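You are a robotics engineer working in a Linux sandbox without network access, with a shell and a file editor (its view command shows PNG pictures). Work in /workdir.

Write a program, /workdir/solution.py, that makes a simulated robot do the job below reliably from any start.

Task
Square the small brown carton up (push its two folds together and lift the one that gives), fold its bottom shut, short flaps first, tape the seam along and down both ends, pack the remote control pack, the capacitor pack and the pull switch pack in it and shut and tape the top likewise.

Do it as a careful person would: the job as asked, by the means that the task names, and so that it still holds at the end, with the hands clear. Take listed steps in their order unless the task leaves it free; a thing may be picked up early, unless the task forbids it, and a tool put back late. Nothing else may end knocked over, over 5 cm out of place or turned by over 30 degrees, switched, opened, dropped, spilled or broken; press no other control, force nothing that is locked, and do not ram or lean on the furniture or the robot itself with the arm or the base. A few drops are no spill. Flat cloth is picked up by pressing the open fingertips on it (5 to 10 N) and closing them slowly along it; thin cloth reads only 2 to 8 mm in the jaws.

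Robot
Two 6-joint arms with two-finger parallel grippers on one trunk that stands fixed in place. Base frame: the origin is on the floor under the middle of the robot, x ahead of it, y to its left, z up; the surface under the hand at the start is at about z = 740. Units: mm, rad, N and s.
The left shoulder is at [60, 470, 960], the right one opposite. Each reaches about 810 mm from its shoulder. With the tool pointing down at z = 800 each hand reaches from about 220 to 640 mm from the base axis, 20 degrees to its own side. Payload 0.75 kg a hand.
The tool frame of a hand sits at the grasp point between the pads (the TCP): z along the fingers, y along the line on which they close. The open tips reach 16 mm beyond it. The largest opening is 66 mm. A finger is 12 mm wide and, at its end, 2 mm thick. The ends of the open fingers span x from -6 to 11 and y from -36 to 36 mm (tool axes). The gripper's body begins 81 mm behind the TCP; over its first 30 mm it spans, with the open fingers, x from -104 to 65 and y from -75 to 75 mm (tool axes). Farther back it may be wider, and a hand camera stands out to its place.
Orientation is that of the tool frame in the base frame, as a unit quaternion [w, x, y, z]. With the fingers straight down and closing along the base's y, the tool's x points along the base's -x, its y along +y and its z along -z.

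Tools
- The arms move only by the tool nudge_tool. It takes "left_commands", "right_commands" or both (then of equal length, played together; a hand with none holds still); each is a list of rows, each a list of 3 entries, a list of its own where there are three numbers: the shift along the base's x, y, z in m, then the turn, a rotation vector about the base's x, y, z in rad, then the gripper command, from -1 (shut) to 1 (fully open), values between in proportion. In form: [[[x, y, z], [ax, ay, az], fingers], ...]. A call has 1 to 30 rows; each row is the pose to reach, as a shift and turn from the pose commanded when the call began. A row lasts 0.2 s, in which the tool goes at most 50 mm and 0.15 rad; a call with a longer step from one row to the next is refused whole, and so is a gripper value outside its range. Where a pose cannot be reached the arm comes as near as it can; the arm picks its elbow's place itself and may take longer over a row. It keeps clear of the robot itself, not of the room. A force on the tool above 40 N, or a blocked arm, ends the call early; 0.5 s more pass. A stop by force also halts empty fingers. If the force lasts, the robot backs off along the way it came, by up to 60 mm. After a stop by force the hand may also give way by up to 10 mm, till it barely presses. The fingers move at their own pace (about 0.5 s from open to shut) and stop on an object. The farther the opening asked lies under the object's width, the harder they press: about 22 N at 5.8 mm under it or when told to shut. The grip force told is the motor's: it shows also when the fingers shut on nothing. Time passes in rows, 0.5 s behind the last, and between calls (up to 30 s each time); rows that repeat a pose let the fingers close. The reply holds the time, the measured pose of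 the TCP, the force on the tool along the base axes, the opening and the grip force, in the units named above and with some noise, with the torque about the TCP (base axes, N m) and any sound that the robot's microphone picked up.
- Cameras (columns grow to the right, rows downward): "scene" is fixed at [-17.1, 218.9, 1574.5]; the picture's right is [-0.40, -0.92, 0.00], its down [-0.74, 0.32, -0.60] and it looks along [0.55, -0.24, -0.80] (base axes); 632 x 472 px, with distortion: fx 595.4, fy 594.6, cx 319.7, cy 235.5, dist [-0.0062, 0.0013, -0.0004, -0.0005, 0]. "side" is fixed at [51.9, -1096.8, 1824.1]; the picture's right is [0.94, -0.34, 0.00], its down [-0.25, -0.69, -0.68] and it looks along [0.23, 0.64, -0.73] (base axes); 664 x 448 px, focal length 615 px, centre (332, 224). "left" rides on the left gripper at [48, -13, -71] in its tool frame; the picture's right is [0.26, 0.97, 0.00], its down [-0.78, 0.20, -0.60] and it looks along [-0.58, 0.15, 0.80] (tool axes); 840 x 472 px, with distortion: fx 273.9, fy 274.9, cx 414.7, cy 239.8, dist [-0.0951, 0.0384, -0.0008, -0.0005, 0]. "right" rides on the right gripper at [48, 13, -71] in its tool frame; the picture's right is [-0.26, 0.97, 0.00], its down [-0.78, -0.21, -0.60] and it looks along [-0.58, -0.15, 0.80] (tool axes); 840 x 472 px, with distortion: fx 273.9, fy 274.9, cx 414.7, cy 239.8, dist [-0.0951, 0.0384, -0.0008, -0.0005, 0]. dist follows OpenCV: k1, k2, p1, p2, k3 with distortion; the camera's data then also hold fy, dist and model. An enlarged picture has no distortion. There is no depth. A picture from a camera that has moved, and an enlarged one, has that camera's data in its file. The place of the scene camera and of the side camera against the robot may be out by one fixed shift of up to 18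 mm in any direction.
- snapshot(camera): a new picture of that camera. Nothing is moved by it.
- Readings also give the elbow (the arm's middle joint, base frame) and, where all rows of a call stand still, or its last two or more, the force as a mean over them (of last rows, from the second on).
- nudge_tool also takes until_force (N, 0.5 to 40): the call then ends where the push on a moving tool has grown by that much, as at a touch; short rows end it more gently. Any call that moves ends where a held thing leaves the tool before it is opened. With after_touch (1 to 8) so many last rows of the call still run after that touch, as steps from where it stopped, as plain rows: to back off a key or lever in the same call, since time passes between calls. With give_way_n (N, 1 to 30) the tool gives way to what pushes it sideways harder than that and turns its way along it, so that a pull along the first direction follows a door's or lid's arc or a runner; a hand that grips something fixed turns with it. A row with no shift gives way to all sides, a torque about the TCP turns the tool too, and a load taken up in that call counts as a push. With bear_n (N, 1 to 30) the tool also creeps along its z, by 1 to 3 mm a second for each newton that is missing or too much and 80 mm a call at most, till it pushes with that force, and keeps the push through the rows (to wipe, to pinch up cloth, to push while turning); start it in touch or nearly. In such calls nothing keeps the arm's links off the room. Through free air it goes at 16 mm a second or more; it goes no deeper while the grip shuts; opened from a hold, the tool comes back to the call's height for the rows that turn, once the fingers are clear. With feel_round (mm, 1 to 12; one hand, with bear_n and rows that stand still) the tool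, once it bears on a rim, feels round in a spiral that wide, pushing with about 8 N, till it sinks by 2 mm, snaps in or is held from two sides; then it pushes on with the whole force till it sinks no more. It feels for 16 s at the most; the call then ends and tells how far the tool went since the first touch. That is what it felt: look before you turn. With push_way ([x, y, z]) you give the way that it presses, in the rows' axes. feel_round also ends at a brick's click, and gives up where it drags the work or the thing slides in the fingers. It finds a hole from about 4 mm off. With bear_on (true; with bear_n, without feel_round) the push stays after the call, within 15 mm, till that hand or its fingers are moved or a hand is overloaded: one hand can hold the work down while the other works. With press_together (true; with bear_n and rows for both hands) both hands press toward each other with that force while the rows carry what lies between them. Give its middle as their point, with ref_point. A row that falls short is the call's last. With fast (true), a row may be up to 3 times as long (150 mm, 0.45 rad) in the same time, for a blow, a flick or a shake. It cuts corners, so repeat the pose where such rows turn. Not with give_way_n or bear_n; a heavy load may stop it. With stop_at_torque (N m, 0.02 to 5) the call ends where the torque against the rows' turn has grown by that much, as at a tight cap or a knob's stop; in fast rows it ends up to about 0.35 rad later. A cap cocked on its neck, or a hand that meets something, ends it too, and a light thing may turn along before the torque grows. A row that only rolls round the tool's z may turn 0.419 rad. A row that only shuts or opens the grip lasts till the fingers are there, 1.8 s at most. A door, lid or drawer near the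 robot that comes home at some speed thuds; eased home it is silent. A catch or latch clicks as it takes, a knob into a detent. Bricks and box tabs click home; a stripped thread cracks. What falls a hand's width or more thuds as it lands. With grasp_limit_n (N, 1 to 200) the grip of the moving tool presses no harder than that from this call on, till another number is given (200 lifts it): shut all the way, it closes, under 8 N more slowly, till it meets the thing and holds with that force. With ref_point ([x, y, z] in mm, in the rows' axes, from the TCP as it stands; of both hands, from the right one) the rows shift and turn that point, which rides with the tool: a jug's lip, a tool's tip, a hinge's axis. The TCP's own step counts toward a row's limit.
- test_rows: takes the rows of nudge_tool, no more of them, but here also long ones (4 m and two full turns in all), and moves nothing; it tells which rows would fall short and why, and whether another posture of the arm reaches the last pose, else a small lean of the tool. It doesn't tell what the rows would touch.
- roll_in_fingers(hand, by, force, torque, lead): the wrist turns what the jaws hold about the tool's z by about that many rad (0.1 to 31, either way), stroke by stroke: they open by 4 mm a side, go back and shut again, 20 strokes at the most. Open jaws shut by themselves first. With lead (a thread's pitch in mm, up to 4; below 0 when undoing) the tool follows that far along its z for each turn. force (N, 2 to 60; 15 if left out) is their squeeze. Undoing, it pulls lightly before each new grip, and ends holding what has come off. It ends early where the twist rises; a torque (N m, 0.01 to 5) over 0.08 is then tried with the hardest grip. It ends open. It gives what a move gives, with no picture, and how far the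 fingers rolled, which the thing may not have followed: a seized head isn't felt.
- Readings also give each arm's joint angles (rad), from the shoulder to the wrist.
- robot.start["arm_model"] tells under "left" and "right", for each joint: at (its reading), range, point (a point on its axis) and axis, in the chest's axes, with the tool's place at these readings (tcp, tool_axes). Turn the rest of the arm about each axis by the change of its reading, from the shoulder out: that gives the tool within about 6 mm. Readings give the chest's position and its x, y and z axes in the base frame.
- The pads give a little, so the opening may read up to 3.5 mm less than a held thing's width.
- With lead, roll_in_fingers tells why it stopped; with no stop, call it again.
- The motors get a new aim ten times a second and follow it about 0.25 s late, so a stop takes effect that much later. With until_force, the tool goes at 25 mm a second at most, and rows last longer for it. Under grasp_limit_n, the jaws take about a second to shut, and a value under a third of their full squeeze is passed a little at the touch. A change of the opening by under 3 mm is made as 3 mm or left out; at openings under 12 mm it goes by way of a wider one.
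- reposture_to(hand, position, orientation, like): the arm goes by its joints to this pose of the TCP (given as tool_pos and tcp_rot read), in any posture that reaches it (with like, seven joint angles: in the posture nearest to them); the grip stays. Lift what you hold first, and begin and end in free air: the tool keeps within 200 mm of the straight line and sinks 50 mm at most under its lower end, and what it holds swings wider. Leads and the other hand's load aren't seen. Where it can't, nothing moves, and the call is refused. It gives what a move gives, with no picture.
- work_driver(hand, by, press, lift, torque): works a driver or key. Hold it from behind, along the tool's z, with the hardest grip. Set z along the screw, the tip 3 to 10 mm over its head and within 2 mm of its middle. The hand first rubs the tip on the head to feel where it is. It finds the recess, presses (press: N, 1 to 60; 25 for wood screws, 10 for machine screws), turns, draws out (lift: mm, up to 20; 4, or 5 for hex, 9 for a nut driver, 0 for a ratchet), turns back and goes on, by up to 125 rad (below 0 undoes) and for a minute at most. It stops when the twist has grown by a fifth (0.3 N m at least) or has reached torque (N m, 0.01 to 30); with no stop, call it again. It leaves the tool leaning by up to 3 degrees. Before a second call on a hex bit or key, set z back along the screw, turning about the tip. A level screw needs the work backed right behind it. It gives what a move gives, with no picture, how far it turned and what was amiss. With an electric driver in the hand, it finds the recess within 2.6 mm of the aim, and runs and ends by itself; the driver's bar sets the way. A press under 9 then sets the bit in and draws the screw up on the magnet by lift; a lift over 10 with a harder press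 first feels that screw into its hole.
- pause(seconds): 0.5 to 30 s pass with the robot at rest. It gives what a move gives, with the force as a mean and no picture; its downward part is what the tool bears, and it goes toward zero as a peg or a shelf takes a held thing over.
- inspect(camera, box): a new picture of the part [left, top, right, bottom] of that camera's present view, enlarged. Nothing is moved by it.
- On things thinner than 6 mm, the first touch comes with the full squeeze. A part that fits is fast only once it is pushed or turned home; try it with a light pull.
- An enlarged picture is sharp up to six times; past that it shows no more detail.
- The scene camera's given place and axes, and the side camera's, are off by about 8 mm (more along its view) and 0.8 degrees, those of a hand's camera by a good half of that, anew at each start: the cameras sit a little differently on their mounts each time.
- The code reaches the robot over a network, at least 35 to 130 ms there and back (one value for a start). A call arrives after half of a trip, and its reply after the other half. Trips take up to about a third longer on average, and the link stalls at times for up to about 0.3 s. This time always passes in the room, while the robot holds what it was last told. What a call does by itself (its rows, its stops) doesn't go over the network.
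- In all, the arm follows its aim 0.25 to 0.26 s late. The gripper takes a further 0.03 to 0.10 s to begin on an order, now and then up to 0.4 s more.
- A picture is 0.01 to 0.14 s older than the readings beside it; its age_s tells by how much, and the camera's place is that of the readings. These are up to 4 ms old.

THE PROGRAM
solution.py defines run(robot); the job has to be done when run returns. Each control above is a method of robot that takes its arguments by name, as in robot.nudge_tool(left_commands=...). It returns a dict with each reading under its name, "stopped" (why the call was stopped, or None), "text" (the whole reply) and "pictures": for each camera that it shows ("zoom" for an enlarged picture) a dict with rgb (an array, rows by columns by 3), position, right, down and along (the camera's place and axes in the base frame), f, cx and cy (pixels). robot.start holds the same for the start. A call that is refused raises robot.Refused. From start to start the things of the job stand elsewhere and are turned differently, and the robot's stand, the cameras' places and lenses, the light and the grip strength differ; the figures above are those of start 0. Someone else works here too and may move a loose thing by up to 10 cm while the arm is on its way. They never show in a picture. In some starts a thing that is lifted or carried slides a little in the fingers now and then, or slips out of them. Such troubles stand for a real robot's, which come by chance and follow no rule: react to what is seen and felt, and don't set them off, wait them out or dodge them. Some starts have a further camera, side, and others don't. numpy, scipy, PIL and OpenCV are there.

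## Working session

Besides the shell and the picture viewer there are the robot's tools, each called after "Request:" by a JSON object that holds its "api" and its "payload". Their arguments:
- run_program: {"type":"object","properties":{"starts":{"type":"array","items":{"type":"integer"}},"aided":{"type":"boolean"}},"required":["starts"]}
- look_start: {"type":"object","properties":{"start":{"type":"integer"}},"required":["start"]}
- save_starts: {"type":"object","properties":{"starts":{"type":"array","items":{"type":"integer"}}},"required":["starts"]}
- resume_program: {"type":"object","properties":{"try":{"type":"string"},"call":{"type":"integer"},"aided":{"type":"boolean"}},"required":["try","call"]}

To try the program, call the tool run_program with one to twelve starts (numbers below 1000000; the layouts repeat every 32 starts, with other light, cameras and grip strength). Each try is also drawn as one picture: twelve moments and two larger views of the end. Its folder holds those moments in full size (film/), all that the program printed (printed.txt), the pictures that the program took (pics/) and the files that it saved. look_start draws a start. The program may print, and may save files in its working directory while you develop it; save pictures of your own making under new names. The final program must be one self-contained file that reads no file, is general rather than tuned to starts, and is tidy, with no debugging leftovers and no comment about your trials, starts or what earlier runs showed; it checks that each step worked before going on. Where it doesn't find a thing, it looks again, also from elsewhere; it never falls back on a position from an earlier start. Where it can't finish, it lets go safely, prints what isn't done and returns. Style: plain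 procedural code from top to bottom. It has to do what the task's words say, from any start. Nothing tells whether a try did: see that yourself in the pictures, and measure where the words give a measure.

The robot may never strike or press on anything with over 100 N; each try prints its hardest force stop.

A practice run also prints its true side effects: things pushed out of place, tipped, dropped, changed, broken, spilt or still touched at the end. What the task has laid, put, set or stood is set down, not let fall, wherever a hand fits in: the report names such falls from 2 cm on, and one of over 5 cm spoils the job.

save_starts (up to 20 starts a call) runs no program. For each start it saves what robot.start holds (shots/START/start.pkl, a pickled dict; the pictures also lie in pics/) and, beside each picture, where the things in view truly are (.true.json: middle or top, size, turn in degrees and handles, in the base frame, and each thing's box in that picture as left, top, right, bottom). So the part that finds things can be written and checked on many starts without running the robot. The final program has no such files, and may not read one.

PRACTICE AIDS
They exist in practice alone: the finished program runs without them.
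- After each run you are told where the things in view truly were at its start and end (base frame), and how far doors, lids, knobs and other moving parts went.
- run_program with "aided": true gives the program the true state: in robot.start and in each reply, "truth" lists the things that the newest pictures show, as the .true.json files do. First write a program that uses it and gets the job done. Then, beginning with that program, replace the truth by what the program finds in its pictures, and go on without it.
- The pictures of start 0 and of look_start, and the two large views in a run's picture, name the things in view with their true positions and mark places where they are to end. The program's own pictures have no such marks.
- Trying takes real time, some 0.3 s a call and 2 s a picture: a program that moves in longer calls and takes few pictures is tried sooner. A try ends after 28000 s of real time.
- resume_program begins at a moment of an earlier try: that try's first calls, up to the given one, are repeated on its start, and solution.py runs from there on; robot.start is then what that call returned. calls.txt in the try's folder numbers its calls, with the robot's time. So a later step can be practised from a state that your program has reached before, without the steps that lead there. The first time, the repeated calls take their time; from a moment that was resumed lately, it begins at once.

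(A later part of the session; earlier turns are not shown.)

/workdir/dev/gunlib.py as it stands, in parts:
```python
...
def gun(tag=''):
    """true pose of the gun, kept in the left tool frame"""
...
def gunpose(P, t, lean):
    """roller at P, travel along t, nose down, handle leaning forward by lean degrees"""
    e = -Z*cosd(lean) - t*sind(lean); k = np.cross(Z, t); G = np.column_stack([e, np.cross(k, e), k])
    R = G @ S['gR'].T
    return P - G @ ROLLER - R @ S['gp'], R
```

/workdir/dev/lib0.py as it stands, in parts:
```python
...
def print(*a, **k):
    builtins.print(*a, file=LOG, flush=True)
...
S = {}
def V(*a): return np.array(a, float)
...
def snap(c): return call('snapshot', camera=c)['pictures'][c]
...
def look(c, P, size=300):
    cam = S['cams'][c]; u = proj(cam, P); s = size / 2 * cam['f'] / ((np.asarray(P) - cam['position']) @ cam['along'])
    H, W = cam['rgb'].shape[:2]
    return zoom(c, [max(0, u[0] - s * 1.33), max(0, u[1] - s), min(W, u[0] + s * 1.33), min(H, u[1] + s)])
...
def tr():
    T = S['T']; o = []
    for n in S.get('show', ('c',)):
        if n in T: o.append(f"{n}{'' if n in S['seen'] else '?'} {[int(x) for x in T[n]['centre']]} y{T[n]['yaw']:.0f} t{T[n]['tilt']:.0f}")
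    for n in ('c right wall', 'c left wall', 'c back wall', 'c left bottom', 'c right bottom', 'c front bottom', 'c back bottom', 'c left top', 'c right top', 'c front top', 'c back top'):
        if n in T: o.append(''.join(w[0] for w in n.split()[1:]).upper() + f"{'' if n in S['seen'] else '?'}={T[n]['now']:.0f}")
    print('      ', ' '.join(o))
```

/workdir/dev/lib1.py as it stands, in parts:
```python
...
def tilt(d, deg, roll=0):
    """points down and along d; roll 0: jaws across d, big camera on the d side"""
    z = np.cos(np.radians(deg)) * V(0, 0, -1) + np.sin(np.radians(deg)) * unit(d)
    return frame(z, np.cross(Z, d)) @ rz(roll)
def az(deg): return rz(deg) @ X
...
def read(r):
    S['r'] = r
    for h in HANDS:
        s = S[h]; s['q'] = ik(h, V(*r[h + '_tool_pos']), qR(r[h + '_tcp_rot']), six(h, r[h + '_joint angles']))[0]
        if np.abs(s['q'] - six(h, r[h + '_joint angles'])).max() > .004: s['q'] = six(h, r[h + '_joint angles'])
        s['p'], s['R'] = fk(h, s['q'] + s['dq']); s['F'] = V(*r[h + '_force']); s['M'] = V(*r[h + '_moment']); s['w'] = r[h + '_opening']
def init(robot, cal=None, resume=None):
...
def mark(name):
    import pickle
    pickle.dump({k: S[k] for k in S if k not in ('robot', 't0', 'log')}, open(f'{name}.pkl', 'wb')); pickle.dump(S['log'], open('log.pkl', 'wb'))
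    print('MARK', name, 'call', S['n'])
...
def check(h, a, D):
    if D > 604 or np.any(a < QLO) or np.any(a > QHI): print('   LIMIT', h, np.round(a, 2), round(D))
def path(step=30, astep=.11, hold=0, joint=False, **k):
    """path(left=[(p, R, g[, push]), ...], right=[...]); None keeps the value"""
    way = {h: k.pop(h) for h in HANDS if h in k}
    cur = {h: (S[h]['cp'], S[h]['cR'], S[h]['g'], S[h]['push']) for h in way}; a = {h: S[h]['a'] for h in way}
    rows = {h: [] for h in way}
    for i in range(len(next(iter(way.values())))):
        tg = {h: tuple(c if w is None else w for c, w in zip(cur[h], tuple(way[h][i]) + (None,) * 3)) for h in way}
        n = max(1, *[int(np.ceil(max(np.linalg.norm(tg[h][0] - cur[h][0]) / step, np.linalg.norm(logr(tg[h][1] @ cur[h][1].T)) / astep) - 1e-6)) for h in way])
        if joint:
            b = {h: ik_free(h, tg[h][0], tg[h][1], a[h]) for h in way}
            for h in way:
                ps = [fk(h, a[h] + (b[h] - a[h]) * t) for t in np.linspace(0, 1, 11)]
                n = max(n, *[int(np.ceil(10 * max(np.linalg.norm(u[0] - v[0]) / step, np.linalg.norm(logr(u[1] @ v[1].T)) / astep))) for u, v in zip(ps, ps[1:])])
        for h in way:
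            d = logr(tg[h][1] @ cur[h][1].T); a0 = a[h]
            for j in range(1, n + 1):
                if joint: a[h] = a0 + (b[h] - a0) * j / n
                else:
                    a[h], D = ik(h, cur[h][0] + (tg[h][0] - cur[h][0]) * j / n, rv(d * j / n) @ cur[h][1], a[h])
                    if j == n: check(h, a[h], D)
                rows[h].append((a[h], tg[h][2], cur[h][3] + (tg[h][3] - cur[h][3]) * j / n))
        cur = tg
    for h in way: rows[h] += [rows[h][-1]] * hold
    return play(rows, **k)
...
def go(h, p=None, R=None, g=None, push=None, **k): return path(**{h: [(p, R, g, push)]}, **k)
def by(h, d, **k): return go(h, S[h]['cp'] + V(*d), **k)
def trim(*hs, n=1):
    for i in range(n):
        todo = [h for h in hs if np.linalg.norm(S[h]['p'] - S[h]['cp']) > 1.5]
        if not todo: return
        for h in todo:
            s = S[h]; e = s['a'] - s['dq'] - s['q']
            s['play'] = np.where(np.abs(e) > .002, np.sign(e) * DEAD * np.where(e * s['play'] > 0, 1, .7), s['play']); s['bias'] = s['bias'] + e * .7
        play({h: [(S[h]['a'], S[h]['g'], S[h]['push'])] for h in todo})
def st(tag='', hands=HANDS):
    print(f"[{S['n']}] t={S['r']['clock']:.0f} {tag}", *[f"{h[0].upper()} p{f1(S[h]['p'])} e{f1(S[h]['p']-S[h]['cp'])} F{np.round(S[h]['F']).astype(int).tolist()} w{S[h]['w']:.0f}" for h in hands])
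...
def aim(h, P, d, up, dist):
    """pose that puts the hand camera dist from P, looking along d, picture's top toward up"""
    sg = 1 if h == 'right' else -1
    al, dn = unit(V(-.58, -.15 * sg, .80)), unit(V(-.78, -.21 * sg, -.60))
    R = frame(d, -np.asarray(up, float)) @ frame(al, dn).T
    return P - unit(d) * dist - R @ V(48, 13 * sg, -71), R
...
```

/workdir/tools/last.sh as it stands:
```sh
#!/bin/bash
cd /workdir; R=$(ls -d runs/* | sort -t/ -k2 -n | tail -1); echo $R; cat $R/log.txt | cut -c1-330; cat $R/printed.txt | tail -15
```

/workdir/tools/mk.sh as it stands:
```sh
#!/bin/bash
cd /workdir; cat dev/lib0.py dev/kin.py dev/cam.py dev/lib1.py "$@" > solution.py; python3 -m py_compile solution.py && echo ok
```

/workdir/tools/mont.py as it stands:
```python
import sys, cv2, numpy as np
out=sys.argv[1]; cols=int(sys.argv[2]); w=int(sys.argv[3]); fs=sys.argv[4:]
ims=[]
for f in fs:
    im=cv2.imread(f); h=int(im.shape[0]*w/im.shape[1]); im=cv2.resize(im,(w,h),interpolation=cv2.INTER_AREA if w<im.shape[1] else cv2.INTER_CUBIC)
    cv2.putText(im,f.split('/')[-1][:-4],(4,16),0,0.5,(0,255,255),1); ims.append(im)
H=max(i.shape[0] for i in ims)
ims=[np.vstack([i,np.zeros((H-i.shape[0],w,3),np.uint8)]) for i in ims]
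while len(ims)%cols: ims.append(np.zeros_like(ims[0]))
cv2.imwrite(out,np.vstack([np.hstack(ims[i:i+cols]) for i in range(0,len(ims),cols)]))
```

Request:
{"api": "resume_program", "payload": {"try": "026_start24", "call": 25, "aided": true}}

```text
start 24: the program ran to its end; ended at 82 s after 29 calls; force stops 0; side effects: tape gun is still touched; picture: runs/028_start24/film.png
truly, at the start (base frame, mm): small brown carton middle [378.0, 115.0, 742.0], turned -90.0 degrees; remote control pack middle [573.0, -40.0, 755.0], turned -91.0 degrees; small brown carton inside top [333.0, 115.0, 818.0], turned -90.0 degrees; capacitor pack middle [573.0, -215.0, 759.0], turned -88.0 degrees; pull switch pack middle [483.0, -225.0, 757.0], turned -91.0 degrees; small brown carton left bottom flap middle [293.0, 150.0, 748.0], turned to 0.0 degrees (shut 90.0, open 0.0); small brown carton left wall middle [378.0, 150.0, 748.0], turned to 2.0 degrees (shut 90.0, open 0.0); small brown carton front bottom flap middle [289.0, 115.0, 742.0], turned to 0.0 degrees (shut 90.0, open 0.0); small brown carton back bottom flap middle [289.0, -35.0, 751.0], turned to 0.0 degrees (shut 90.0, open 0.0); small brown carton right bottom flap middle [293.0, -70.0, 744.0], turned to -0.0 degrees (shut 90.0, open 0.0); small brown carton back wall middle [378.0, -35.0, 751.0], turned to 178.0 degrees (shut 90.0, open 0.0); small brown carton left top flap middle [463.0, 150.0, 748.0], turned to 0.0 degrees (shut 90.0, open 0.0); small brown carton right wall middle [378.0, -70.0, 744.0], turned to 2.0 degrees (shut 90.0, open 0.0); small brown carton front top flap middle [467.0, 115.0, 742.0], turned to 0.0 degrees (shut 90.0, open 0.0); small brown carton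 back top flap middle [467.0, -35.0, 751.0], turned to 0.0 degrees (shut 90.0, open 0.0); small brown carton right top flap middle [463.0, -70.0, 744.0], turned to -0.0 degrees (shut 90.0, open 0.0)
truly, at the end (base frame, mm): small brown carton middle [379.0, -14.0, 742.0], turned -90.0 degrees; remote control pack middle [573.0, -40.0, 755.0], turned -91.0 degrees; capacitor pack middle [573.0, -215.0, 759.0], turned -88.0 degrees; pull switch pack middle [483.0, -225.0, 757.0], turned -91.0 degrees; red tape gun middle [463.0, 341.0, 938.0], turned -122.0 degrees; small brown carton right wall middle [379.0, -131.0, 818.0], turned to 85.8 degrees (shut 90.0, open 0.0); small brown carton right bottom flap middle [294.0, -131.0, 818.0], turned to 0.0 degrees (shut 90.0, open 0.0); small brown carton right top flap middle [464.0, -131.0, 818.0], turned to 0.0 degrees (shut 90.0, open 0.0); small brown carton left top flap middle [464.0, 93.0, 819.0], turned to 0.0 degrees (shut 90.0, open 0.0); small brown carton left wall middle [379.0, 93.0, 819.0], turned to 85.8 degrees (shut 90.0, open 0.0); small brown carton back wall middle [379.0, -24.0, 895.0], turned to 94.2 degrees (shut 90.0, open 0.0); small brown carton back bottom flap middle [290.0, -24.0, 895.0], turned to 0.0 degrees (shut 90.0, open 0.0); small brown carton back top flap middle [468.0, -24.0, 895.0], turned to 0.0 degrees (shut 90.0, open 0.0); small brown carton left bottom flap middle [294.0, 93.0, 819.0], turned to 0.0 degrees (shut 90.0, open 0.0); blue plug middle [604.0, -458.0, 746.0], turned 179.0 degrees; green plug middle [640.0, -458.0, 746.0], turned 179.0 degrees
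truly, parts that move: small brown carton left bottom flap turns from 90 (shut) to 0 (open) degrees: 0 at the start, 0 to 0 on the way, 0 at the end; small brown carton left wall turns from 90 (shut) to 0 (open) degrees: 2 at the start, 2 to 85.8 on the way, 85.8 at the end; small brown carton front bottom flap turns from 90 (shut) to 0 (open) degrees: 0 at the start, 0 to 0 on the way, 0 at the end; small brown carton back bottom flap turns from 90 (shut) to 0 (open) degrees: 0 at the start, 0 to 0 on the way, 0 at the end; small brown carton right bottom flap turns from 90 (shut) to 0 (open) degrees: -0 at the start, -0 to -0 on the way, 0 at the end; small brown carton back wall turns from 90 (shut) to 0 (open) degrees: 178 at the start, 94.2 to 178 on the way, 94.2 at the end; small brown carton left top flap turns from 90 (shut) to 0 (open) degrees: 0 at the start, 0 to 0 on the way, 0 at the end; small brown carton right wall turns from 90 (shut) to 0 (open) degrees: 2 at the start, 2 to 85.8 on the way, 85.8 at the end
```

```bash
cd /workdir; tools/last.sh | sed 's/ R p.*//'; R=$(ls -d runs/* | tail -1); python3 tools/mont.py view/a.png 3 520 $(ls $R/pics/*.png | tail -8)
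```

```text
runs/028_start24
[30] t=53  L p[379.0, 331.9, 760.2] e[-0.3, -1.1, 0.2] F[-5, 2, 2] w53
[31] t=54  L p[379.4, 332.2, 760.1] e[0.1, -0.8, 0.1] F[-3, 1, 2] w22
      gun  beta 0 pry -0.2 lean -0.2 tcp in gun [-42.2, -16.6, -8.9] roller [563.7, 334.0, 769.0] axis [ 0. -0.  1.] res 0.4 w 22.0
      gun  beta 8 pry -0.9 lean -2.2 tcp in gun [-43.8, -16.2, -9.4] roller [562.6, 337.7, 787.8] axis [0.15 0.06 0.99] res 0.5 w 22.0
      gun  beta 13 pry -1.2 lean 1.1 tcp in gun [-43.6, -16.8, -9.9] roller [558.7, 339.6, 821.1] axis [0.24 0.02 0.97] res 0.3 w 21.7
      gun  beta 17 pry -0.9 lean -0.1 tcp in gun [-44.5, -16.7, -10.2] roller [559.1, 340.5, 860.6] axis [0.29 0.04 0.96] res 1.2 w 21.7
      gun  beta 19 pry -1.0 lean 1.7 tcp in gun [-44.6, -17.1, -10.1] roller [557.4, 339.1, 901.6] axis [0.34 0.02 0.94] res 1.3 w 21.7
      gun  beta 21 pry -0.8 lean -2.9 tcp in gun [-45.1, -15.8, -11.4] roller [558.8, 337.5, 903.8] axis [0.34 0.11 0.93] res 0.8 w 21.7
[39] t=70  L p[439.6, 245.2, 1032.6] e[-1.4, -1.7, -6.7] F[5, -4, -4] w22
      gun  beta 24 pry -1.4 lean 0.8 tcp in gun [-44.8, -17.0, -10.6] roller [437.9, 243.0, 845.5] axis [-0.91  0.4  -0.05] res 0.4 w 21.7
[-0.59528351 -0.18606115  2.32375621 -0.47490065 -0.22637971  0.313835  ]
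[499.27816925 -19.90270446 909.09691739]
      gun  beta 24 pry -1.9 lean -0.7 tcp in gun [-45.1, -16.3, -11.1] roller [424.4, 249.1, 767.2] axis [-0.95  0.32  0.02] res 0.2 w 21.7
MARK a call 42
[43] t=73  L p[440.2, 245.0, 942.4] e[-0.7, -2.5, -1.8] F[0, 0, 0] w22
      gun  beta 24 pry -1.5 lean -0.2 tcp in gun [-44.6, -16.3, -10.8] roller [430.8, 249.9, 755.7] axis [-0.94  0.35 -0.  ] res 0.9 w 21.7
[44] t=74  L p[442.0, 244.8, 941.2] e[1.5, -2.7, 5.5] F[0, 0, 6] w22
      gun  beta 23 pry -1.4 lean -0.6 tcp in gun [-44.6, -16.5, -10.5] roller [432.1, 247.7, 754.5] axis [-0.94  0.34 -0.  ] res 0.5 w 21.7
[45] t=75  L p[443.3, 244.3, 940.5] e[2.9, -3.4, 9.7] F[0, -1, 8] w22
      gun  beta 21 pry -1.4 lean 0.9 tcp in gun [-44.0, -16.4, -10.2] roller [433.5, 247.0, 754.4] axis [-0.93  0.37 -0.  ] res 0.5 w 22.0
[47] t=76  L p[450.1, 262.3, 940.9] e[2.9, -4.2, 10.2] F[3, -4, 1] w22
      gun  beta 21 pry -1.1 lean 0.1 tcp in gun [-44.7, -16.7, -9.9] roller [439.6, 262.9, 754.2] axis [-0.93  0.36  0.  ] res 0.2 w 21.7
[48] t=78  L p[459.5, 290.0, 940.8] e[2.0, -4.7, 10.1] F[4, -3, 0] w22
      gun  beta 21 pry -1.3 lean 0.3 tcp in gun [-44.6, -16.6, -10.3] roller [448.6, 290.9, 754.2] axis [-0.93  0.36  0.  ] res 0.2 w 21.7
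[49] t=79  L p[473.1, 329.6, 940.7] e[1.9, -2.7, 10.0] F[-4, 0, 2] w22
      gun  beta 21 pry -1.6 lean 0.3 tcp in gun [-44.6, -17.0, -9.7] roller [462.6, 329.9, 754.2] axis [-0.93  0.36  0.  ] res 0.2 w 21.7
[52] t=81  L p[481.9, 359.6, 978.4] e[0.5, -0.9, -2.3] F[1, 1, -9] w22
      gun  beta 21 pry -1.3 lean -1.1 tcp in gun [-44.2, -16.9, -10.0] roller [466.4, 364.8, 792.6] axis [-0.94  0.34  0.03] res 0.6 w 21.7
MARK b call 54
```

View /workdir/view/a.png

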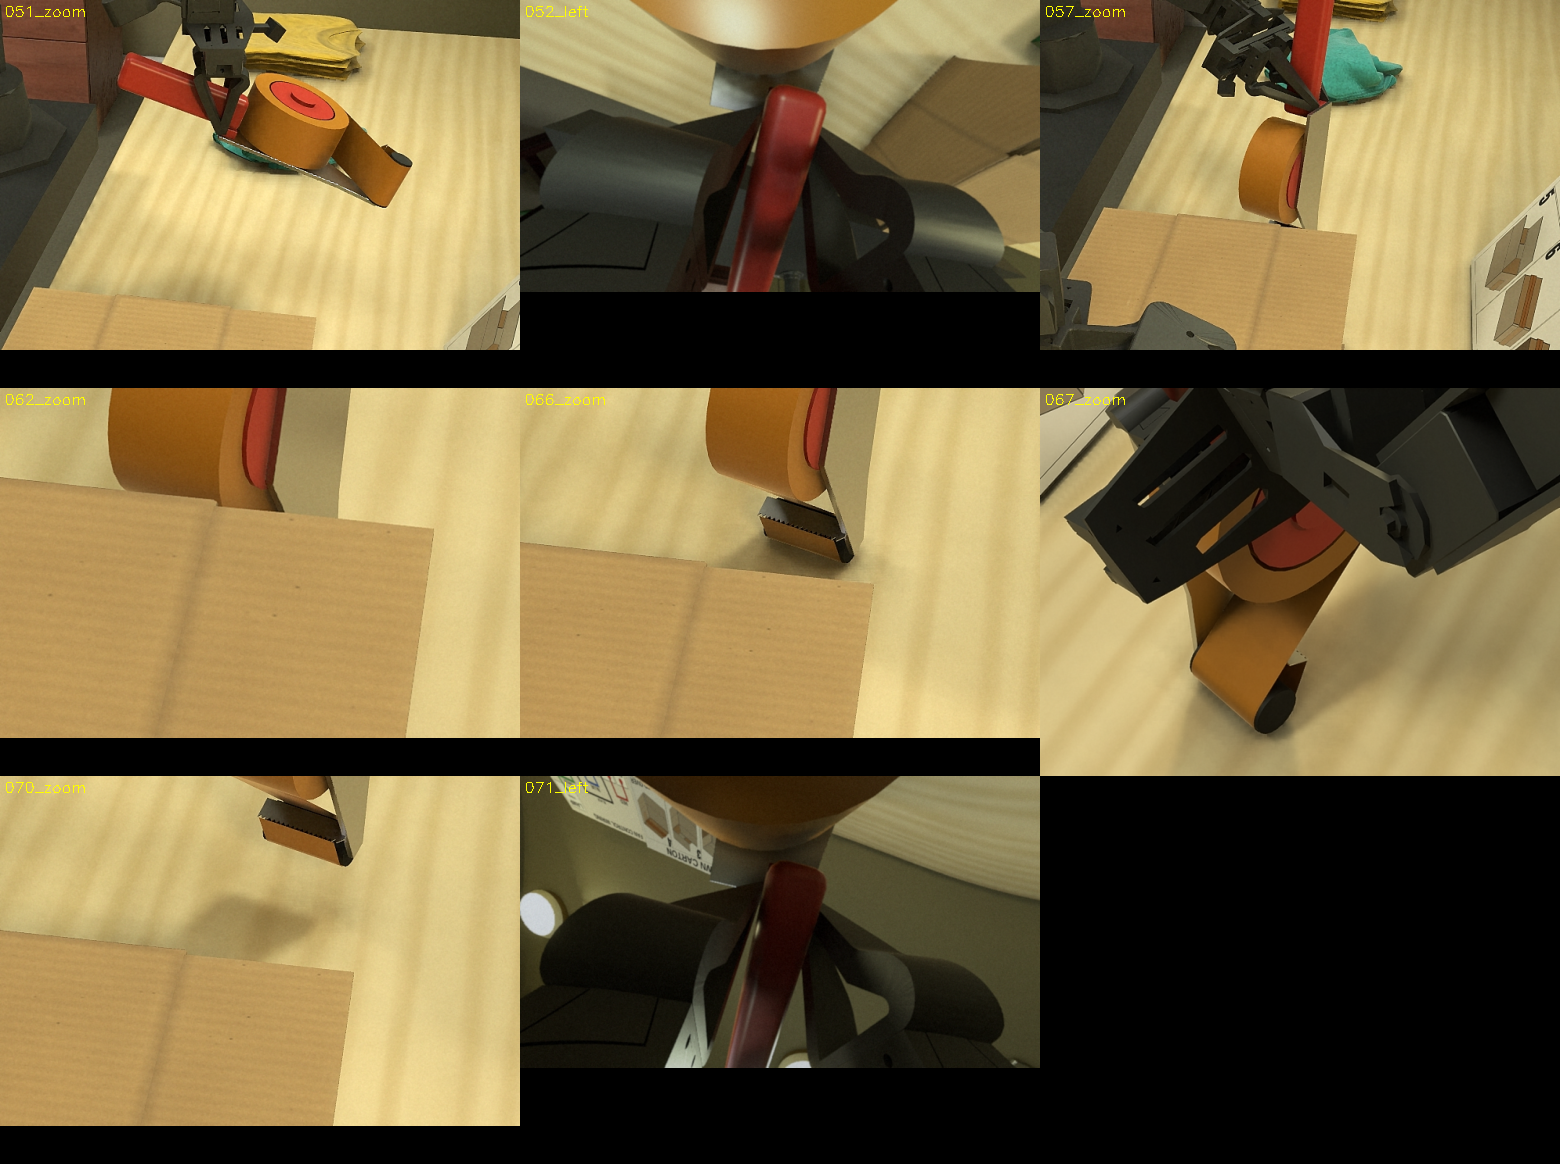

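```bash
cd /workdir; cat > dev/e14.py <<'E'
def run(robot):
    init(robot, resume='/workdir/runs/028_start24/b.pkl'); T = S['T']
    tv = az(90); Q = V(380, -70, 911)
    by('left', Z*170)
    path(left=[gunpose(Q + Z*40, tv, 10)], right=[aim('right', Q+tv*40, V(-.6, .7, -.4), Z, 330)]); trim('left'); gun(); snap('right')
    go('left', *gunpose(Q + Z*12, tv, 10)); trim('left'); gun()
    for z in (2, -3, -6): go('left', *gunpose(Q + Z*z, tv, 10), step=6); st(); gun(); tr()
    look('side', Q, 150); mark('a')
    p, R = S['left']['cp'], S['left']['cR']
    for d in (20, 50, 90): go('left', p + tv*d, step=10); st(); gun(); tr()
    look('side', Q+tv*50, 200); snap('right')
    go('left', p + tv*120 + Z*40, step=10); st(); gun(); tr()
    look('side', Q+tv*50, 200); snap('right'); mark('b')
E
tools/mk.sh dev/gunlib.py dev/e14.py
```

```text
ok
```

Request:
{"api": "resume_program", "payload": {"try": "028_start24", "call": 54, "aided": true}}

```text
start 24: the program ran to its end; ended at 99 s after 21 calls; force stops 1, the hardest at 71 N; side effects: tape gun is still touched; picture: runs/029_start24/film.png
truly, at the start (base frame, mm): small brown carton middle [378.0, 115.0, 742.0], turned -90.0 degrees; remote control pack middle [573.0, -40.0, 755.0], turned -91.0 degrees; small brown carton inside top [333.0, 115.0, 818.0], turned -90.0 degrees; capacitor pack middle [573.0, -215.0, 759.0], turned -88.0 degrees; pull switch pack middle [483.0, -225.0, 757.0], turned -91.0 degrees; small brown carton left bottom flap middle [293.0, 150.0, 748.0], turned to 0.0 degrees (shut 90.0, open 0.0); small brown carton left wall middle [378.0, 150.0, 748.0], turned to 2.0 degrees (shut 90.0, open 0.0); small brown carton front bottom flap middle [289.0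, 115.0, 742.0], turned to 0.0 degrees (shut 90.0, open 0.0); small brown carton back bottom flap middle [289.0, -35.0, 751.0], turned to 0.0 degrees (shut 90.0, open 0.0); small brown carton right bottom flap middle [293.0, -70.0, 744.0], turned to -0.0 degrees (shut 90.0, open 0.0); small brown carton back wall middle [378.0, -35.0, 751.0], turned to 178.0 degrees (shut 90.0, open 0.0); small brown carton left top flap middle [463.0, 150.0, 748.0], turned to 0.0 degrees (shut 90.0, open 0.0); small brown carton right wall middle [378.0, -70.0, 744.0], turned to 2.0 degrees (shut 90.0, open 0.0); small brown carton front top flap middle [467.0, 115.0, 742.0], turned to 0.0 degrees (shut 90.0, open 0.0); small brown carton back top flap middle [467.0, -35.0, 751.0], turned to 0.0 degrees (shut 90.0, open 0.0); small brown carton right top flap middle [463.0, -70.0, 744.0], turned to -0.0 degrees (shut 90.0, open 0.0)
truly, at the end (base frame, mm): small brown carton middle [379.0, -14.0, 742.0], turned -90.0 degrees; remote control pack middle [573.0, -40.0, 755.0], turned -91.0 degrees; capacitor pack middle [573.0, -215.0, 759.0], turned -88.0 degrees; pull switch pack middle [483.0, -225.0, 757.0], turned -91.0 degrees; red tape gun middle [173.0, 596.0, 967.0], turned 77.0 degrees; small brown carton right wall middle [379.0, -131.0, 818.0], turned to 85.8 degrees (shut 90.0, open 0.0); small brown carton right top flap middle [464.0, -131.0, 818.0], turned to 0.0 degrees (shut 90.0, open 0.0); small brown carton right bottom flap middle [294.0, -131.0, 818.0], turned to 0.0 degrees (shut 90.0, open 0.0); small brown carton back wall middle [379.0, -24.0, 895.0], turned to 94.2 degrees (shut 90.0, open 0.0); small brown carton back top flap middle [468.0, -24.0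, 895.0], turned to 0.0 degrees (shut 90.0, open 0.0); small brown carton back bottom flap middle [290.0, -24.0, 895.0], turned to 0.0 degrees (shut 90.0, open 0.0); blue plug middle [604.0, -458.0, 746.0], turned 179.0 degrees; teal t-shirt middle [430.0, 730.0, 762.0], its own corners (two of the hem, then the upper outer ends) [[379.0, 707.0, 743.0], [434.0, 736.0, 742.0], [462.0, 668.0, 741.0], [386.0, 845.0, 741.0]], the middle of its top edge [475.0, 765.0, 742.0], 22% lying open; green plug middle [640.0, -458.0, 746.0], turned 179.0 degrees; red plug middle [676.0, -458.0, 746.0], turned 179.0 degrees; small brown carton front top flap middle [468.0, -13.0, 742.0], turned to 0.1 degrees (shut 90.0, open 0.0)
truly, parts that move: small brown carton left bottom flap turns from 90 (shut) to 0 (open) degrees: 0 at the start, 0 to 0 on the way, 0 at the end; small brown carton left wall turns from 90 (shut) to 0 (open) degrees: 2 at the start, 2 to 85.8 on the way, 85.8 at the end; small brown carton front bottom flap turns from 90 (shut) to 0 (open) degrees: 0 at the start, 0 to 0 on the way, 0 at the end; small brown carton back bottom flap turns from 90 (shut) to 0 (open) degrees: 0 at the start, 0 to 0 on the way, 0 at the end; small brown carton right bottom flap turns from 90 (shut) to 0 (open) degrees: -0 at the start, -0 to -0 on the way, 0 at the end; small brown carton back wall turns from 90 (shut) to 0 (open) degrees: 178 at the start, 94.2 to 178 on the way, 94.2 at the end; small brown carton left top flap turns from 90 (shut) to 0 (open) degrees: 0 at the start, 0 to 0 on the way, 0 at the end; small brown carton right wall turns from 90 (shut) to 0 (open) degrees: 2 at the start, 2 to 85.8 on the way, 85.8 at the end
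```

```bash
cd /workdir; tools/last.sh | sed 's/ R p.*//; s/ LW=.*//'; R=$(ls -d runs/* | tail -1); python3 tools/mont.py view/a.png 3 520 $(ls $R/pics/*.png | tail -6)
```

```text
runs/029_start24
   LIMIT left [-1.3   0.78  0.54  4.27 -1.35 -4.51] 597
   LIMIT right [0.21 1.29 0.35 1.8  2.08 1.36] 604
   TEXT ['left hand out of reach, approached as far as the arm can: row 3 (row 3: joint 6 at its end (1 is at the shoulder); short by 27.0 mm and 0.035 rad)']
   TEXT ['left hand out of reach, approached as far as the arm can: row 1 (row 1: joint 6 at its end (1 is at the shoulder); short by 12.0 mm and 0.035 rad)']
      gun  beta 21 pry -1.2 lean 1.3 tcp in gun [-44.7, -18.1, -10.5] roller [430.5, 309.1, 941.2] axis [-0.95  0.32 -0.02] res 0.2 w 21.7
   LIMIT left [-1.3   0.78  0.62  4.29 -1.36 -4.6 ] 592
   TEXT ['left hand out of reach, approached as far as the arm can: row 1 (row 1: joint 6 at its end (1 is at the shoulder); short by 26.0 mm and 0.07 rad)']
      gun  beta 21 pry -1.0 lean 1.0 tcp in gun [-44.2, -17.0, -9.8] roller [379.9, 356.2, 916.1] axis [-0.93  0.37 -0.02] res 0.2 w 21.7
   LIMIT left [-1.31  0.77  0.68  4.29 -1.33 -4.65] 589
[61] t=89  L p[325.9, 419.2, 1057.9] e[-63.9, 487.3, -41.3] F[4, 0, -2] w22
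      gun  beta 22 pry -1.3 lean 1.4 tcp in gun [-44.1, -17.0, -9.8] roller [313.7, 464.4, 877.5] axis [-0.88  0.46  0.12] res 0.8 w 21.7
       c [379, -14, 742] y-90 t0 RW=86
   LIMIT left [-1.31  0.78  0.67  4.29 -1.34 -4.65] 589
[62] t=90  L p[299.6, 448.3, 1031.9] e[-90.3, 516.5, -62.2] F[3, 1, -3] w22
      gun  beta 22 pry -1.0 lean 1.0 tcp in gun [-44.1, -16.5, -9.5] roller [286.1, 517.5, 859.3] axis [-0.85  0.48  0.2 ] res 0.7 w 21.7
       c [379, -14, 742] y-90 t0 RW=86 LW?=86 BW=94 LB?=0 RB=0 FB?=0 BB=0 LT?=0 RT=0 FT=0 BT=0
   LIMIT left [-1.31  0.77  0.7   4.29 -1.32 -4.67] 587
[63] t=90  L p[269.3, 479.9, 1010.8] e[-120.2, 548.6, -80.4] F[0, 2, -3] w22
      gun  beta 23 pry -1.4 lean 4.4 tcp in gun [-44.7, -16.2, -9.1] roller [262.8, 569.4, 846.7] axis [-0.79  0.55  0.27] res 0.7 w 21.7
       c [379, -14, 742] y-90 t0 RW=86 LW?=86 BW=94 LB?=0 RB=0 FB?=0 BB=0 LT?=0 RT=0 FT=0 BT=0
MARK a call 64
   LIMIT left [-1.3   0.66  0.9   4.31 -1.28 -4.75] 569
[65] t=92  L p[208.9, 535.2, 973.6] e[-180.7, 583.9, -117.6] F[7, 1, 2] w22
      gun  beta 28 pry -1.0 lean -0.6 tcp in gun [-45.8, -14.8, -11.2] roller [219.5, 667.4, 839.6] axis [-0.8   0.5   0.34] res 0.6 w 21.7
       c [379, -14, 742] y-90 t0 RW=86 LW?=86 BW=94 LB?=0 RB=0 FB?=0 BB=0 LT?=0 RT=0 FT=0 BT=0
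   LIMIT left [-1.28  0.53  1.12  4.34 -1.23 -4.83] 542
   TEXT ["left hand out of reach, approached as far as the arm can: row 2 (row 2: the arm would meet the robot's body; short by 24.0 mm and 0.07 rad)", 'stopped in row 3 (left hand): the force on the tool passed its limit at 71 N (the readings are from after the stop)
[67] t=94  L p[177.7, 564.3, 958.8] e[1.2, -2.4, 0.4] F[3, -4, 2] w22
      gun  beta 36 pry -1.1 lean -0.9 tcp in gun [-38.1, -14.3, -9.4] roller [213.4, 693.5, 837.3] axis [-0.8   0.54  0.26] res 0.3 w 22.0
       c [379, -14, 742] y-90 t0 RW=86 LW?=86 BW=94 LB?=0 RB=0 FB?=0 BB=0 LT?=0 RT=0 FT=0 BT=0
   LIMIT left [-1.17  0.4   1.12  3.88 -1.24 -3.43] 542
   TEXT ["left hand out of reach, approached as far as the arm can: row 3 (row 3: the arm would meet the robot's body; short by 6.0 mm and 0.0 rad)"]
   TEXT ["left hand out of reach, approached as far as the arm can: row 1 (row 1: the arm would meet the robot's body; short by 9.0 mm and 0.0 rad)"]
   TEXT ["left hand out of reach, approached as far as the arm can: row 1 (row 1: the arm would meet the robot's body; short by 10.0 mm and 0.0 rad)"]
[70] t=97  L p[184.4, 545.5, 964.7] e[-205.1, 524.2, -126.5] F[-1, 6, -3] w22
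      gun  beta 36 pry -1.1 lean -1.7 tcp in gun [-37.5, -14.4, -9.0] roller [220.7, 679.1, 849.3] axis [-0.81  0.52  0.28] res 1.0 w 21.7
       c [379, -14, 742] y-90 t0 RW=86 LW?=86 BW=94 LB?=0 RB=0 FB?=0 BB=0 LT?=0 RT=0 FT=0 BT=0
   LIMIT left [-1.14  0.3   1.14  3.86 -1.29 -3.35] 540
[73] t=99  L p[183.5, 577.9, 1002.0] e[-206.0, 526.6, -129.1] F[1, -2, -6] w22
      gun  beta 36 pry -0.8 lean -0.5 tcp in gun [-38.0, -14.7, -8.9] roller [219.4, 706.5, 880.3] axis [-0.8   0.54  0.26] res 0.3 w 21.7
       c [379, -14, 742] y-90 t0 RW=86 LW?=86 BW=94 LB?=0 RB=0 FB?=0 BB=0 LT?=0 RT=0 FT=0 BT=0
MARK b call 75
```

View /workdir/view/a.png

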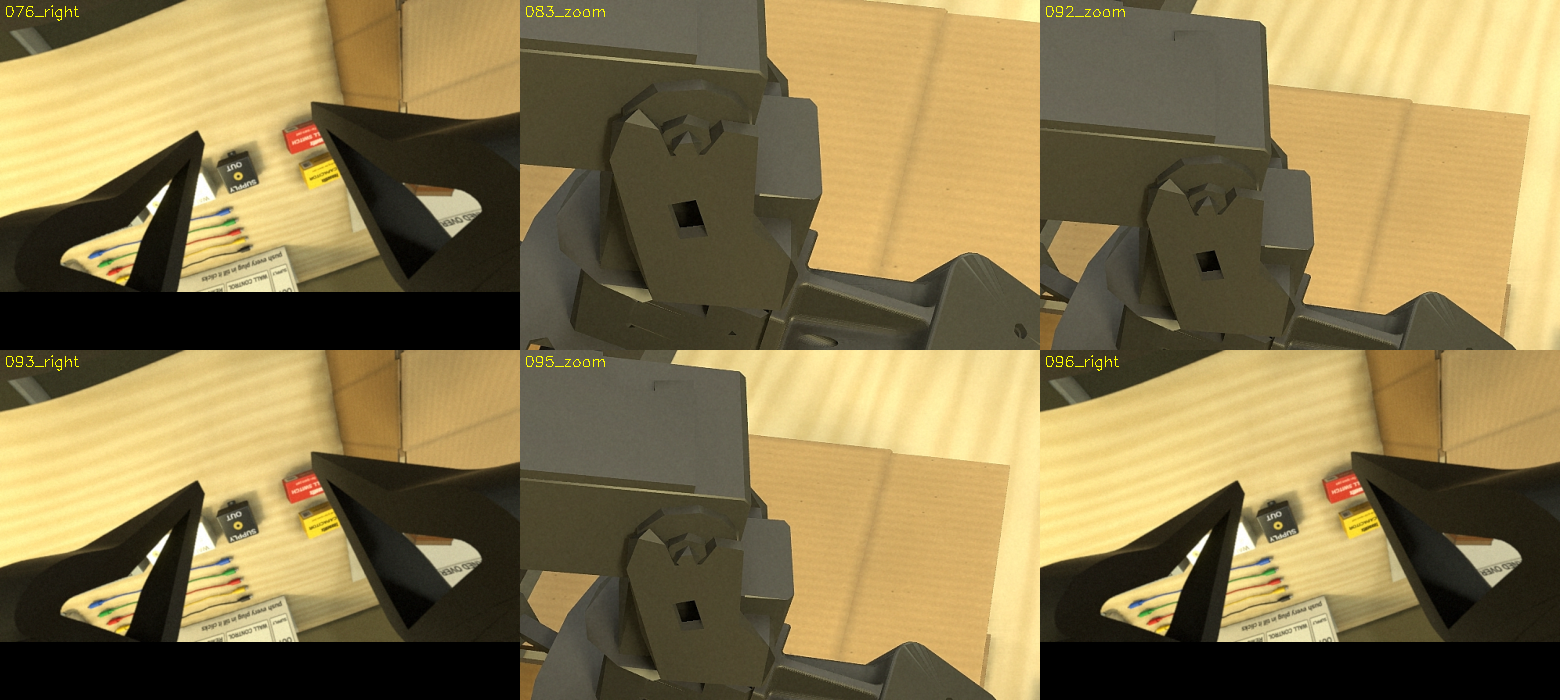

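```bash
cd /workdir; python3 - <<'E'
s=open('dev/lib1.py').read()
s=s.replace("print('   LIMIT', h, np.round(a, 2), round(D))","print('   LIMIT', h, np.round(a, 2), round(D)); raise SystemExit")
s=s.replace("                    if j == n: check(h, a[h], D)","                    check(h, a[h], D)")
open('dev/lib1.py','w').write(s)
E
cat > dev/e14.py <<'E'
def run(robot):
    init(robot, resume='/workdir/runs/028_start24/b.pkl'); T = S['T']
    tv = az(10); Q = V(340, 20, 911)
    go('left', *gunpose(V(420, 300, 960), tv, 10), joint=True)
    path(left=[gunpose(Q + Z*40, tv, 10)], right=[(V(330,-200,1050), tilt(az(70), 50, 0))], joint=True); trim('left'); gun(); print(S['left']['q'])
    go('left', *gunpose(Q + Z*12, tv, 10)); trim('left'); gun()
    for z in (2, -3, -6): go('left', *gunpose(Q + Z*z, tv, 10), step=6); st(); gun(); tr()
    look('side', Q, 150); mark('a')
    p, R = S['left']['cp'], S['left']['cR']
    for d in (20, 50, 80): go('left', p + tv*d, step=10); st(); gun(); tr()
    look('side', Q+tv*50, 200); snap('right')
    go('left', p + tv*120 + Z*40, step=10); st(); gun(); tr()
    look('side', Q+tv*50, 200); snap('right'); mark('b')
E
tools/mk.sh dev/gunlib.py dev/e14.py
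```

```text
ok
```

Request:
{"api": "resume_program", "payload": {"try": "028_start24", "call": 54, "aided": true}}

```text
start 24: the program ran to its end; ended at 100 s after 16 calls; force stops 0; side effects: tape gun is still touched; picture: runs/030_start24/film.png
truly, at the start (base frame, mm): small brown carton middle [378.0, 115.0, 742.0], turned -90.0 degrees; remote control pack middle [573.0, -40.0, 755.0], turned -91.0 degrees; small brown carton inside top [333.0, 115.0, 818.0], turned -90.0 degrees; capacitor pack middle [573.0, -215.0, 759.0], turned -88.0 degrees; pull switch pack middle [483.0, -225.0, 757.0], turned -91.0 degrees; small brown carton left bottom flap middle [293.0, 150.0, 748.0], turned to 0.0 degrees (shut 90.0, open 0.0); small brown carton left wall middle [378.0, 150.0, 748.0], turned to 2.0 degrees (shut 90.0, open 0.0); small brown carton front bottom flap middle [289.0, 115.0, 742.0], turned to 0.0 degrees (shut 90.0, open 0.0); small brown carton back bottom flap middle [289.0, -35.0, 751.0], turned to 0.0 degrees (shut 90.0, open 0.0); small brown carton right bottom flap middle [293.0, -70.0, 744.0], turned to -0.0 degrees (shut 90.0, open 0.0); small brown carton back wall middle [378.0, -35.0, 751.0], turned to 178.0 degrees (shut 90.0, open 0.0); small brown carton left top flap middle [463.0, 150.0, 748.0], turned to 0.0 degrees (shut 90.0, open 0.0); small brown carton right wall middle [378.0, -70.0, 744.0], turned to 2.0 degrees (shut 90.0, open 0.0); small brown carton front top flap middle [467.0, 115.0, 742.0], turned to 0.0 degrees (shut 90.0, open 0.0); small brown carton back top flap middle [467.0, -35.0, 751.0], turned to 0.0 degrees (shut 90.0, open 0.0); small brown carton right top flap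 middle [463.0, -70.0, 744.0], turned to -0.0 degrees (shut 90.0, open 0.0)
truly, at the end (base frame, mm): small brown carton middle [379.0, -14.0, 742.0], turned -90.0 degrees; remote control pack middle [573.0, -40.0, 755.0], turned -91.0 degrees; capacitor pack middle [573.0, -215.0, 759.0], turned -88.0 degrees; pull switch pack middle [483.0, -225.0, 757.0], turned -91.0 degrees; red tape gun middle [436.0, 39.0, 1091.0], turned -172.0 degrees; small brown carton back bottom flap middle [290.0, -62.0, 887.0], turned to 0.0 degrees (shut 90.0, open 0.0); small brown carton back wall middle [379.0, -62.0, 887.0], turned to 108.9 degrees (shut 90.0, open 0.0); small brown carton right bottom flap middle [294.0, -150.0, 814.0], turned to 0.0 degrees (shut 90.0, open 0.0); small brown carton right wall middle [379.0, -150.0, 814.0], turned to 71.1 degrees (shut 90.0, open 0.0); small brown carton back top flap middle [468.0, -62.0, 887.0], turned to 0.0 degrees (shut 90.0, open 0.0); small brown carton right top flap middle [464.0, -149.0, 814.0], turned to 0.0 degrees (shut 90.0, open 0.0); small brown carton left top flap middle [464.0, 74.0, 815.0], turned to 0.0 degrees (shut 90.0, open 0.0); small brown carton left wall middle [379.0, 74.0, 815.0], turned to 71.1 degrees (shut 90.0, open 0.0); small brown carton left bottom flap middle [294.0, 74.0, 815.0], turned to 0.0 degrees (shut 90.0, open 0.0); small brown carton front bottom flap middle [290.0, -14.0, 742.0], turned to 0.0 degrees (shut 90.0, open 0.0); small brown carton front top flap middle [468.0, -13.0, 742.0], turned to 0.1 degrees (shut 90.0, open 0.0)
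truly, parts that move: small brown carton left bottom flap turns from 90 (shut) to 0 (open) degrees: 0 at the start, 0 to 0 on the way, 0 at the end; small brown carton left wall turns from 90 (shut) to 0 (open) degrees: 2 at the start, 2 to 85.8 on the way, 71.1 at the end; small brown carton front bottom flap turns from 90 (shut) to 0 (open) degrees: 0 at the start, 0 to 0 on the way, 0 at the end; small brown carton back bottom flap turns from 90 (shut) to 0 (open) degrees: 0 at the start, 0 to 0 on the way, 0 at the end; small brown carton right bottom flap turns from 90 (shut) to 0 (open) degrees: -0 at the start, -0 to -0 on the way, 0 at the end; small brown carton back wall turns from 90 (shut) to 0 (open) degrees: 178 at the start, 94.2 to 178 on the way, 108.9 at the end; small brown carton left top flap turns from 90 (shut) to 0 (open) degrees: 0 at the start, 0 to 0 on the way, 0 at the end; small brown carton right wall turns from 90 (shut) to 0 (open) degrees: 2 at the start, 2 to 85.8 on the way, 71.1 at the end
```

```bash
cd /workdir; tools/last.sh | sed 's/ R p.*//; s/ LW.*//'; R=$(ls -d runs/* | tail -1); python3 tools/mont.py view/a.png 3 480 $(ls $R/pics/*.png | tail -5)
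```

```text
runs/030_start24
      gun  beta 21 pry -1.2 lean -1.8 tcp in gun [-44.7, -18.2, -11.1] roller [339.5, 21.1, 950.4] axis [-0.19  0.98 -0.  ] res 0.7 w 21.7
[-0.81004364  0.08613694  1.63679163  1.97547092 -0.67857888 -1.9014209 ]
      gun  beta 21 pry -0.8 lean -1.0 tcp in gun [-44.0, -18.8, -10.7] roller [340.7, 19.7, 922.6] axis [-0.16  0.99 -0.  ] res 0.8 w 21.7
[59] t=92  L p[345.5, 10.9, 1097.1] e[0.1, 0.8, -1.6] F[0, 0, 0] w22
      gun  beta 21 pry -1.1 lean 0.0 tcp in gun [-44.1, -18.8, -10.3] roller [340.3, 20.5, 911.4] axis [-0.15  0.99 -0.  ] res 0.3 w 21.7
       c [379, -14, 742] y-90 t0 RW=86
[60] t=93  L p[345.6, 10.2, 1097.1] e[0.3, -0.3, 3.3] F[6, -5, 2] w22
      gun  beta 21 pry -1.2 lean 0.4 tcp in gun [-44.0, -19.0, -10.0] roller [340.2, 16.3, 911.3] axis [-0.17  0.99 -0.02] res 0.3 w 21.7
       c [379, -14, 742] y-90 t0 RW=84
[61] t=94  L p[345.3, 10.0, 1097.1] e[-0.2, -0.8, 6.4] F[4, -4, 3] w22
      gun  beta 21 pry -1.0 lean 0.5 tcp in gun [-44.8, -18.6, -10.2] roller [340.7, 16.2, 910.4] axis [-0.17  0.99 -0.02] res 0.7 w 21.7
       c [379, -14, 742] y-90 t0 RW=84
MARK a call 62
[63] t=95  L p[365.7, 15.8, 1089.5] e[0.6, 1.4, -1.1] F[-6, 4, -5] w22
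      gun  beta 21 pry -0.6 lean 1.0 tcp in gun [-44.0, -18.6, -10.4] roller [363.2, 25.9, 903.7] axis [-0.16  0.99  0.  ] res 0.3 w 21.7
       c [379, -14, 742] y-90 t0 RW=71
[64] t=96  L p[396.1, 20.8, 1090.4] e[1.5, 1.3, -0.2] F[-5, 4, -5] w22
      gun  beta 21 pry -1.0 lean 1.3 tcp in gun [-44.2, -18.6, -10.3] roller [391.8, 30.6, 904.5] axis [-0.15  0.99 -0.  ] res 0.6 w 21.7
       c [379, -14, 742] y-90 t0 RW=71
[65] t=98  L p[425.1, 24.9, 1089.8] e[0.9, 0.2, -0.8] F[-6, 4, -6] w22
      gun  beta 21 pry -1.3 lean 1.2 tcp in gun [-43.7, -18.6, -10.2] roller [420.3, 34.5, 904.4] axis [-0.15  0.99 -0.  ] res 0.3 w 21.7
       c [379, -14, 742] y-90 t0 RW=71
[68] t=100  L p[463.7, 33.0, 1130.6] e[0.1, 1.3, 0.0] F[-8, 4, -7] w22
      gun  beta 21 pry -1.1 lean 1.1 tcp in gun [-43.6, -19.2, -10.2] roller [458.3, 42.5, 945.4] axis [-0.15  0.99  0.  ] res 0.4 w 21.7
       c [379, -14, 742] y-90 t0 RW=71
MARK b call 70
```

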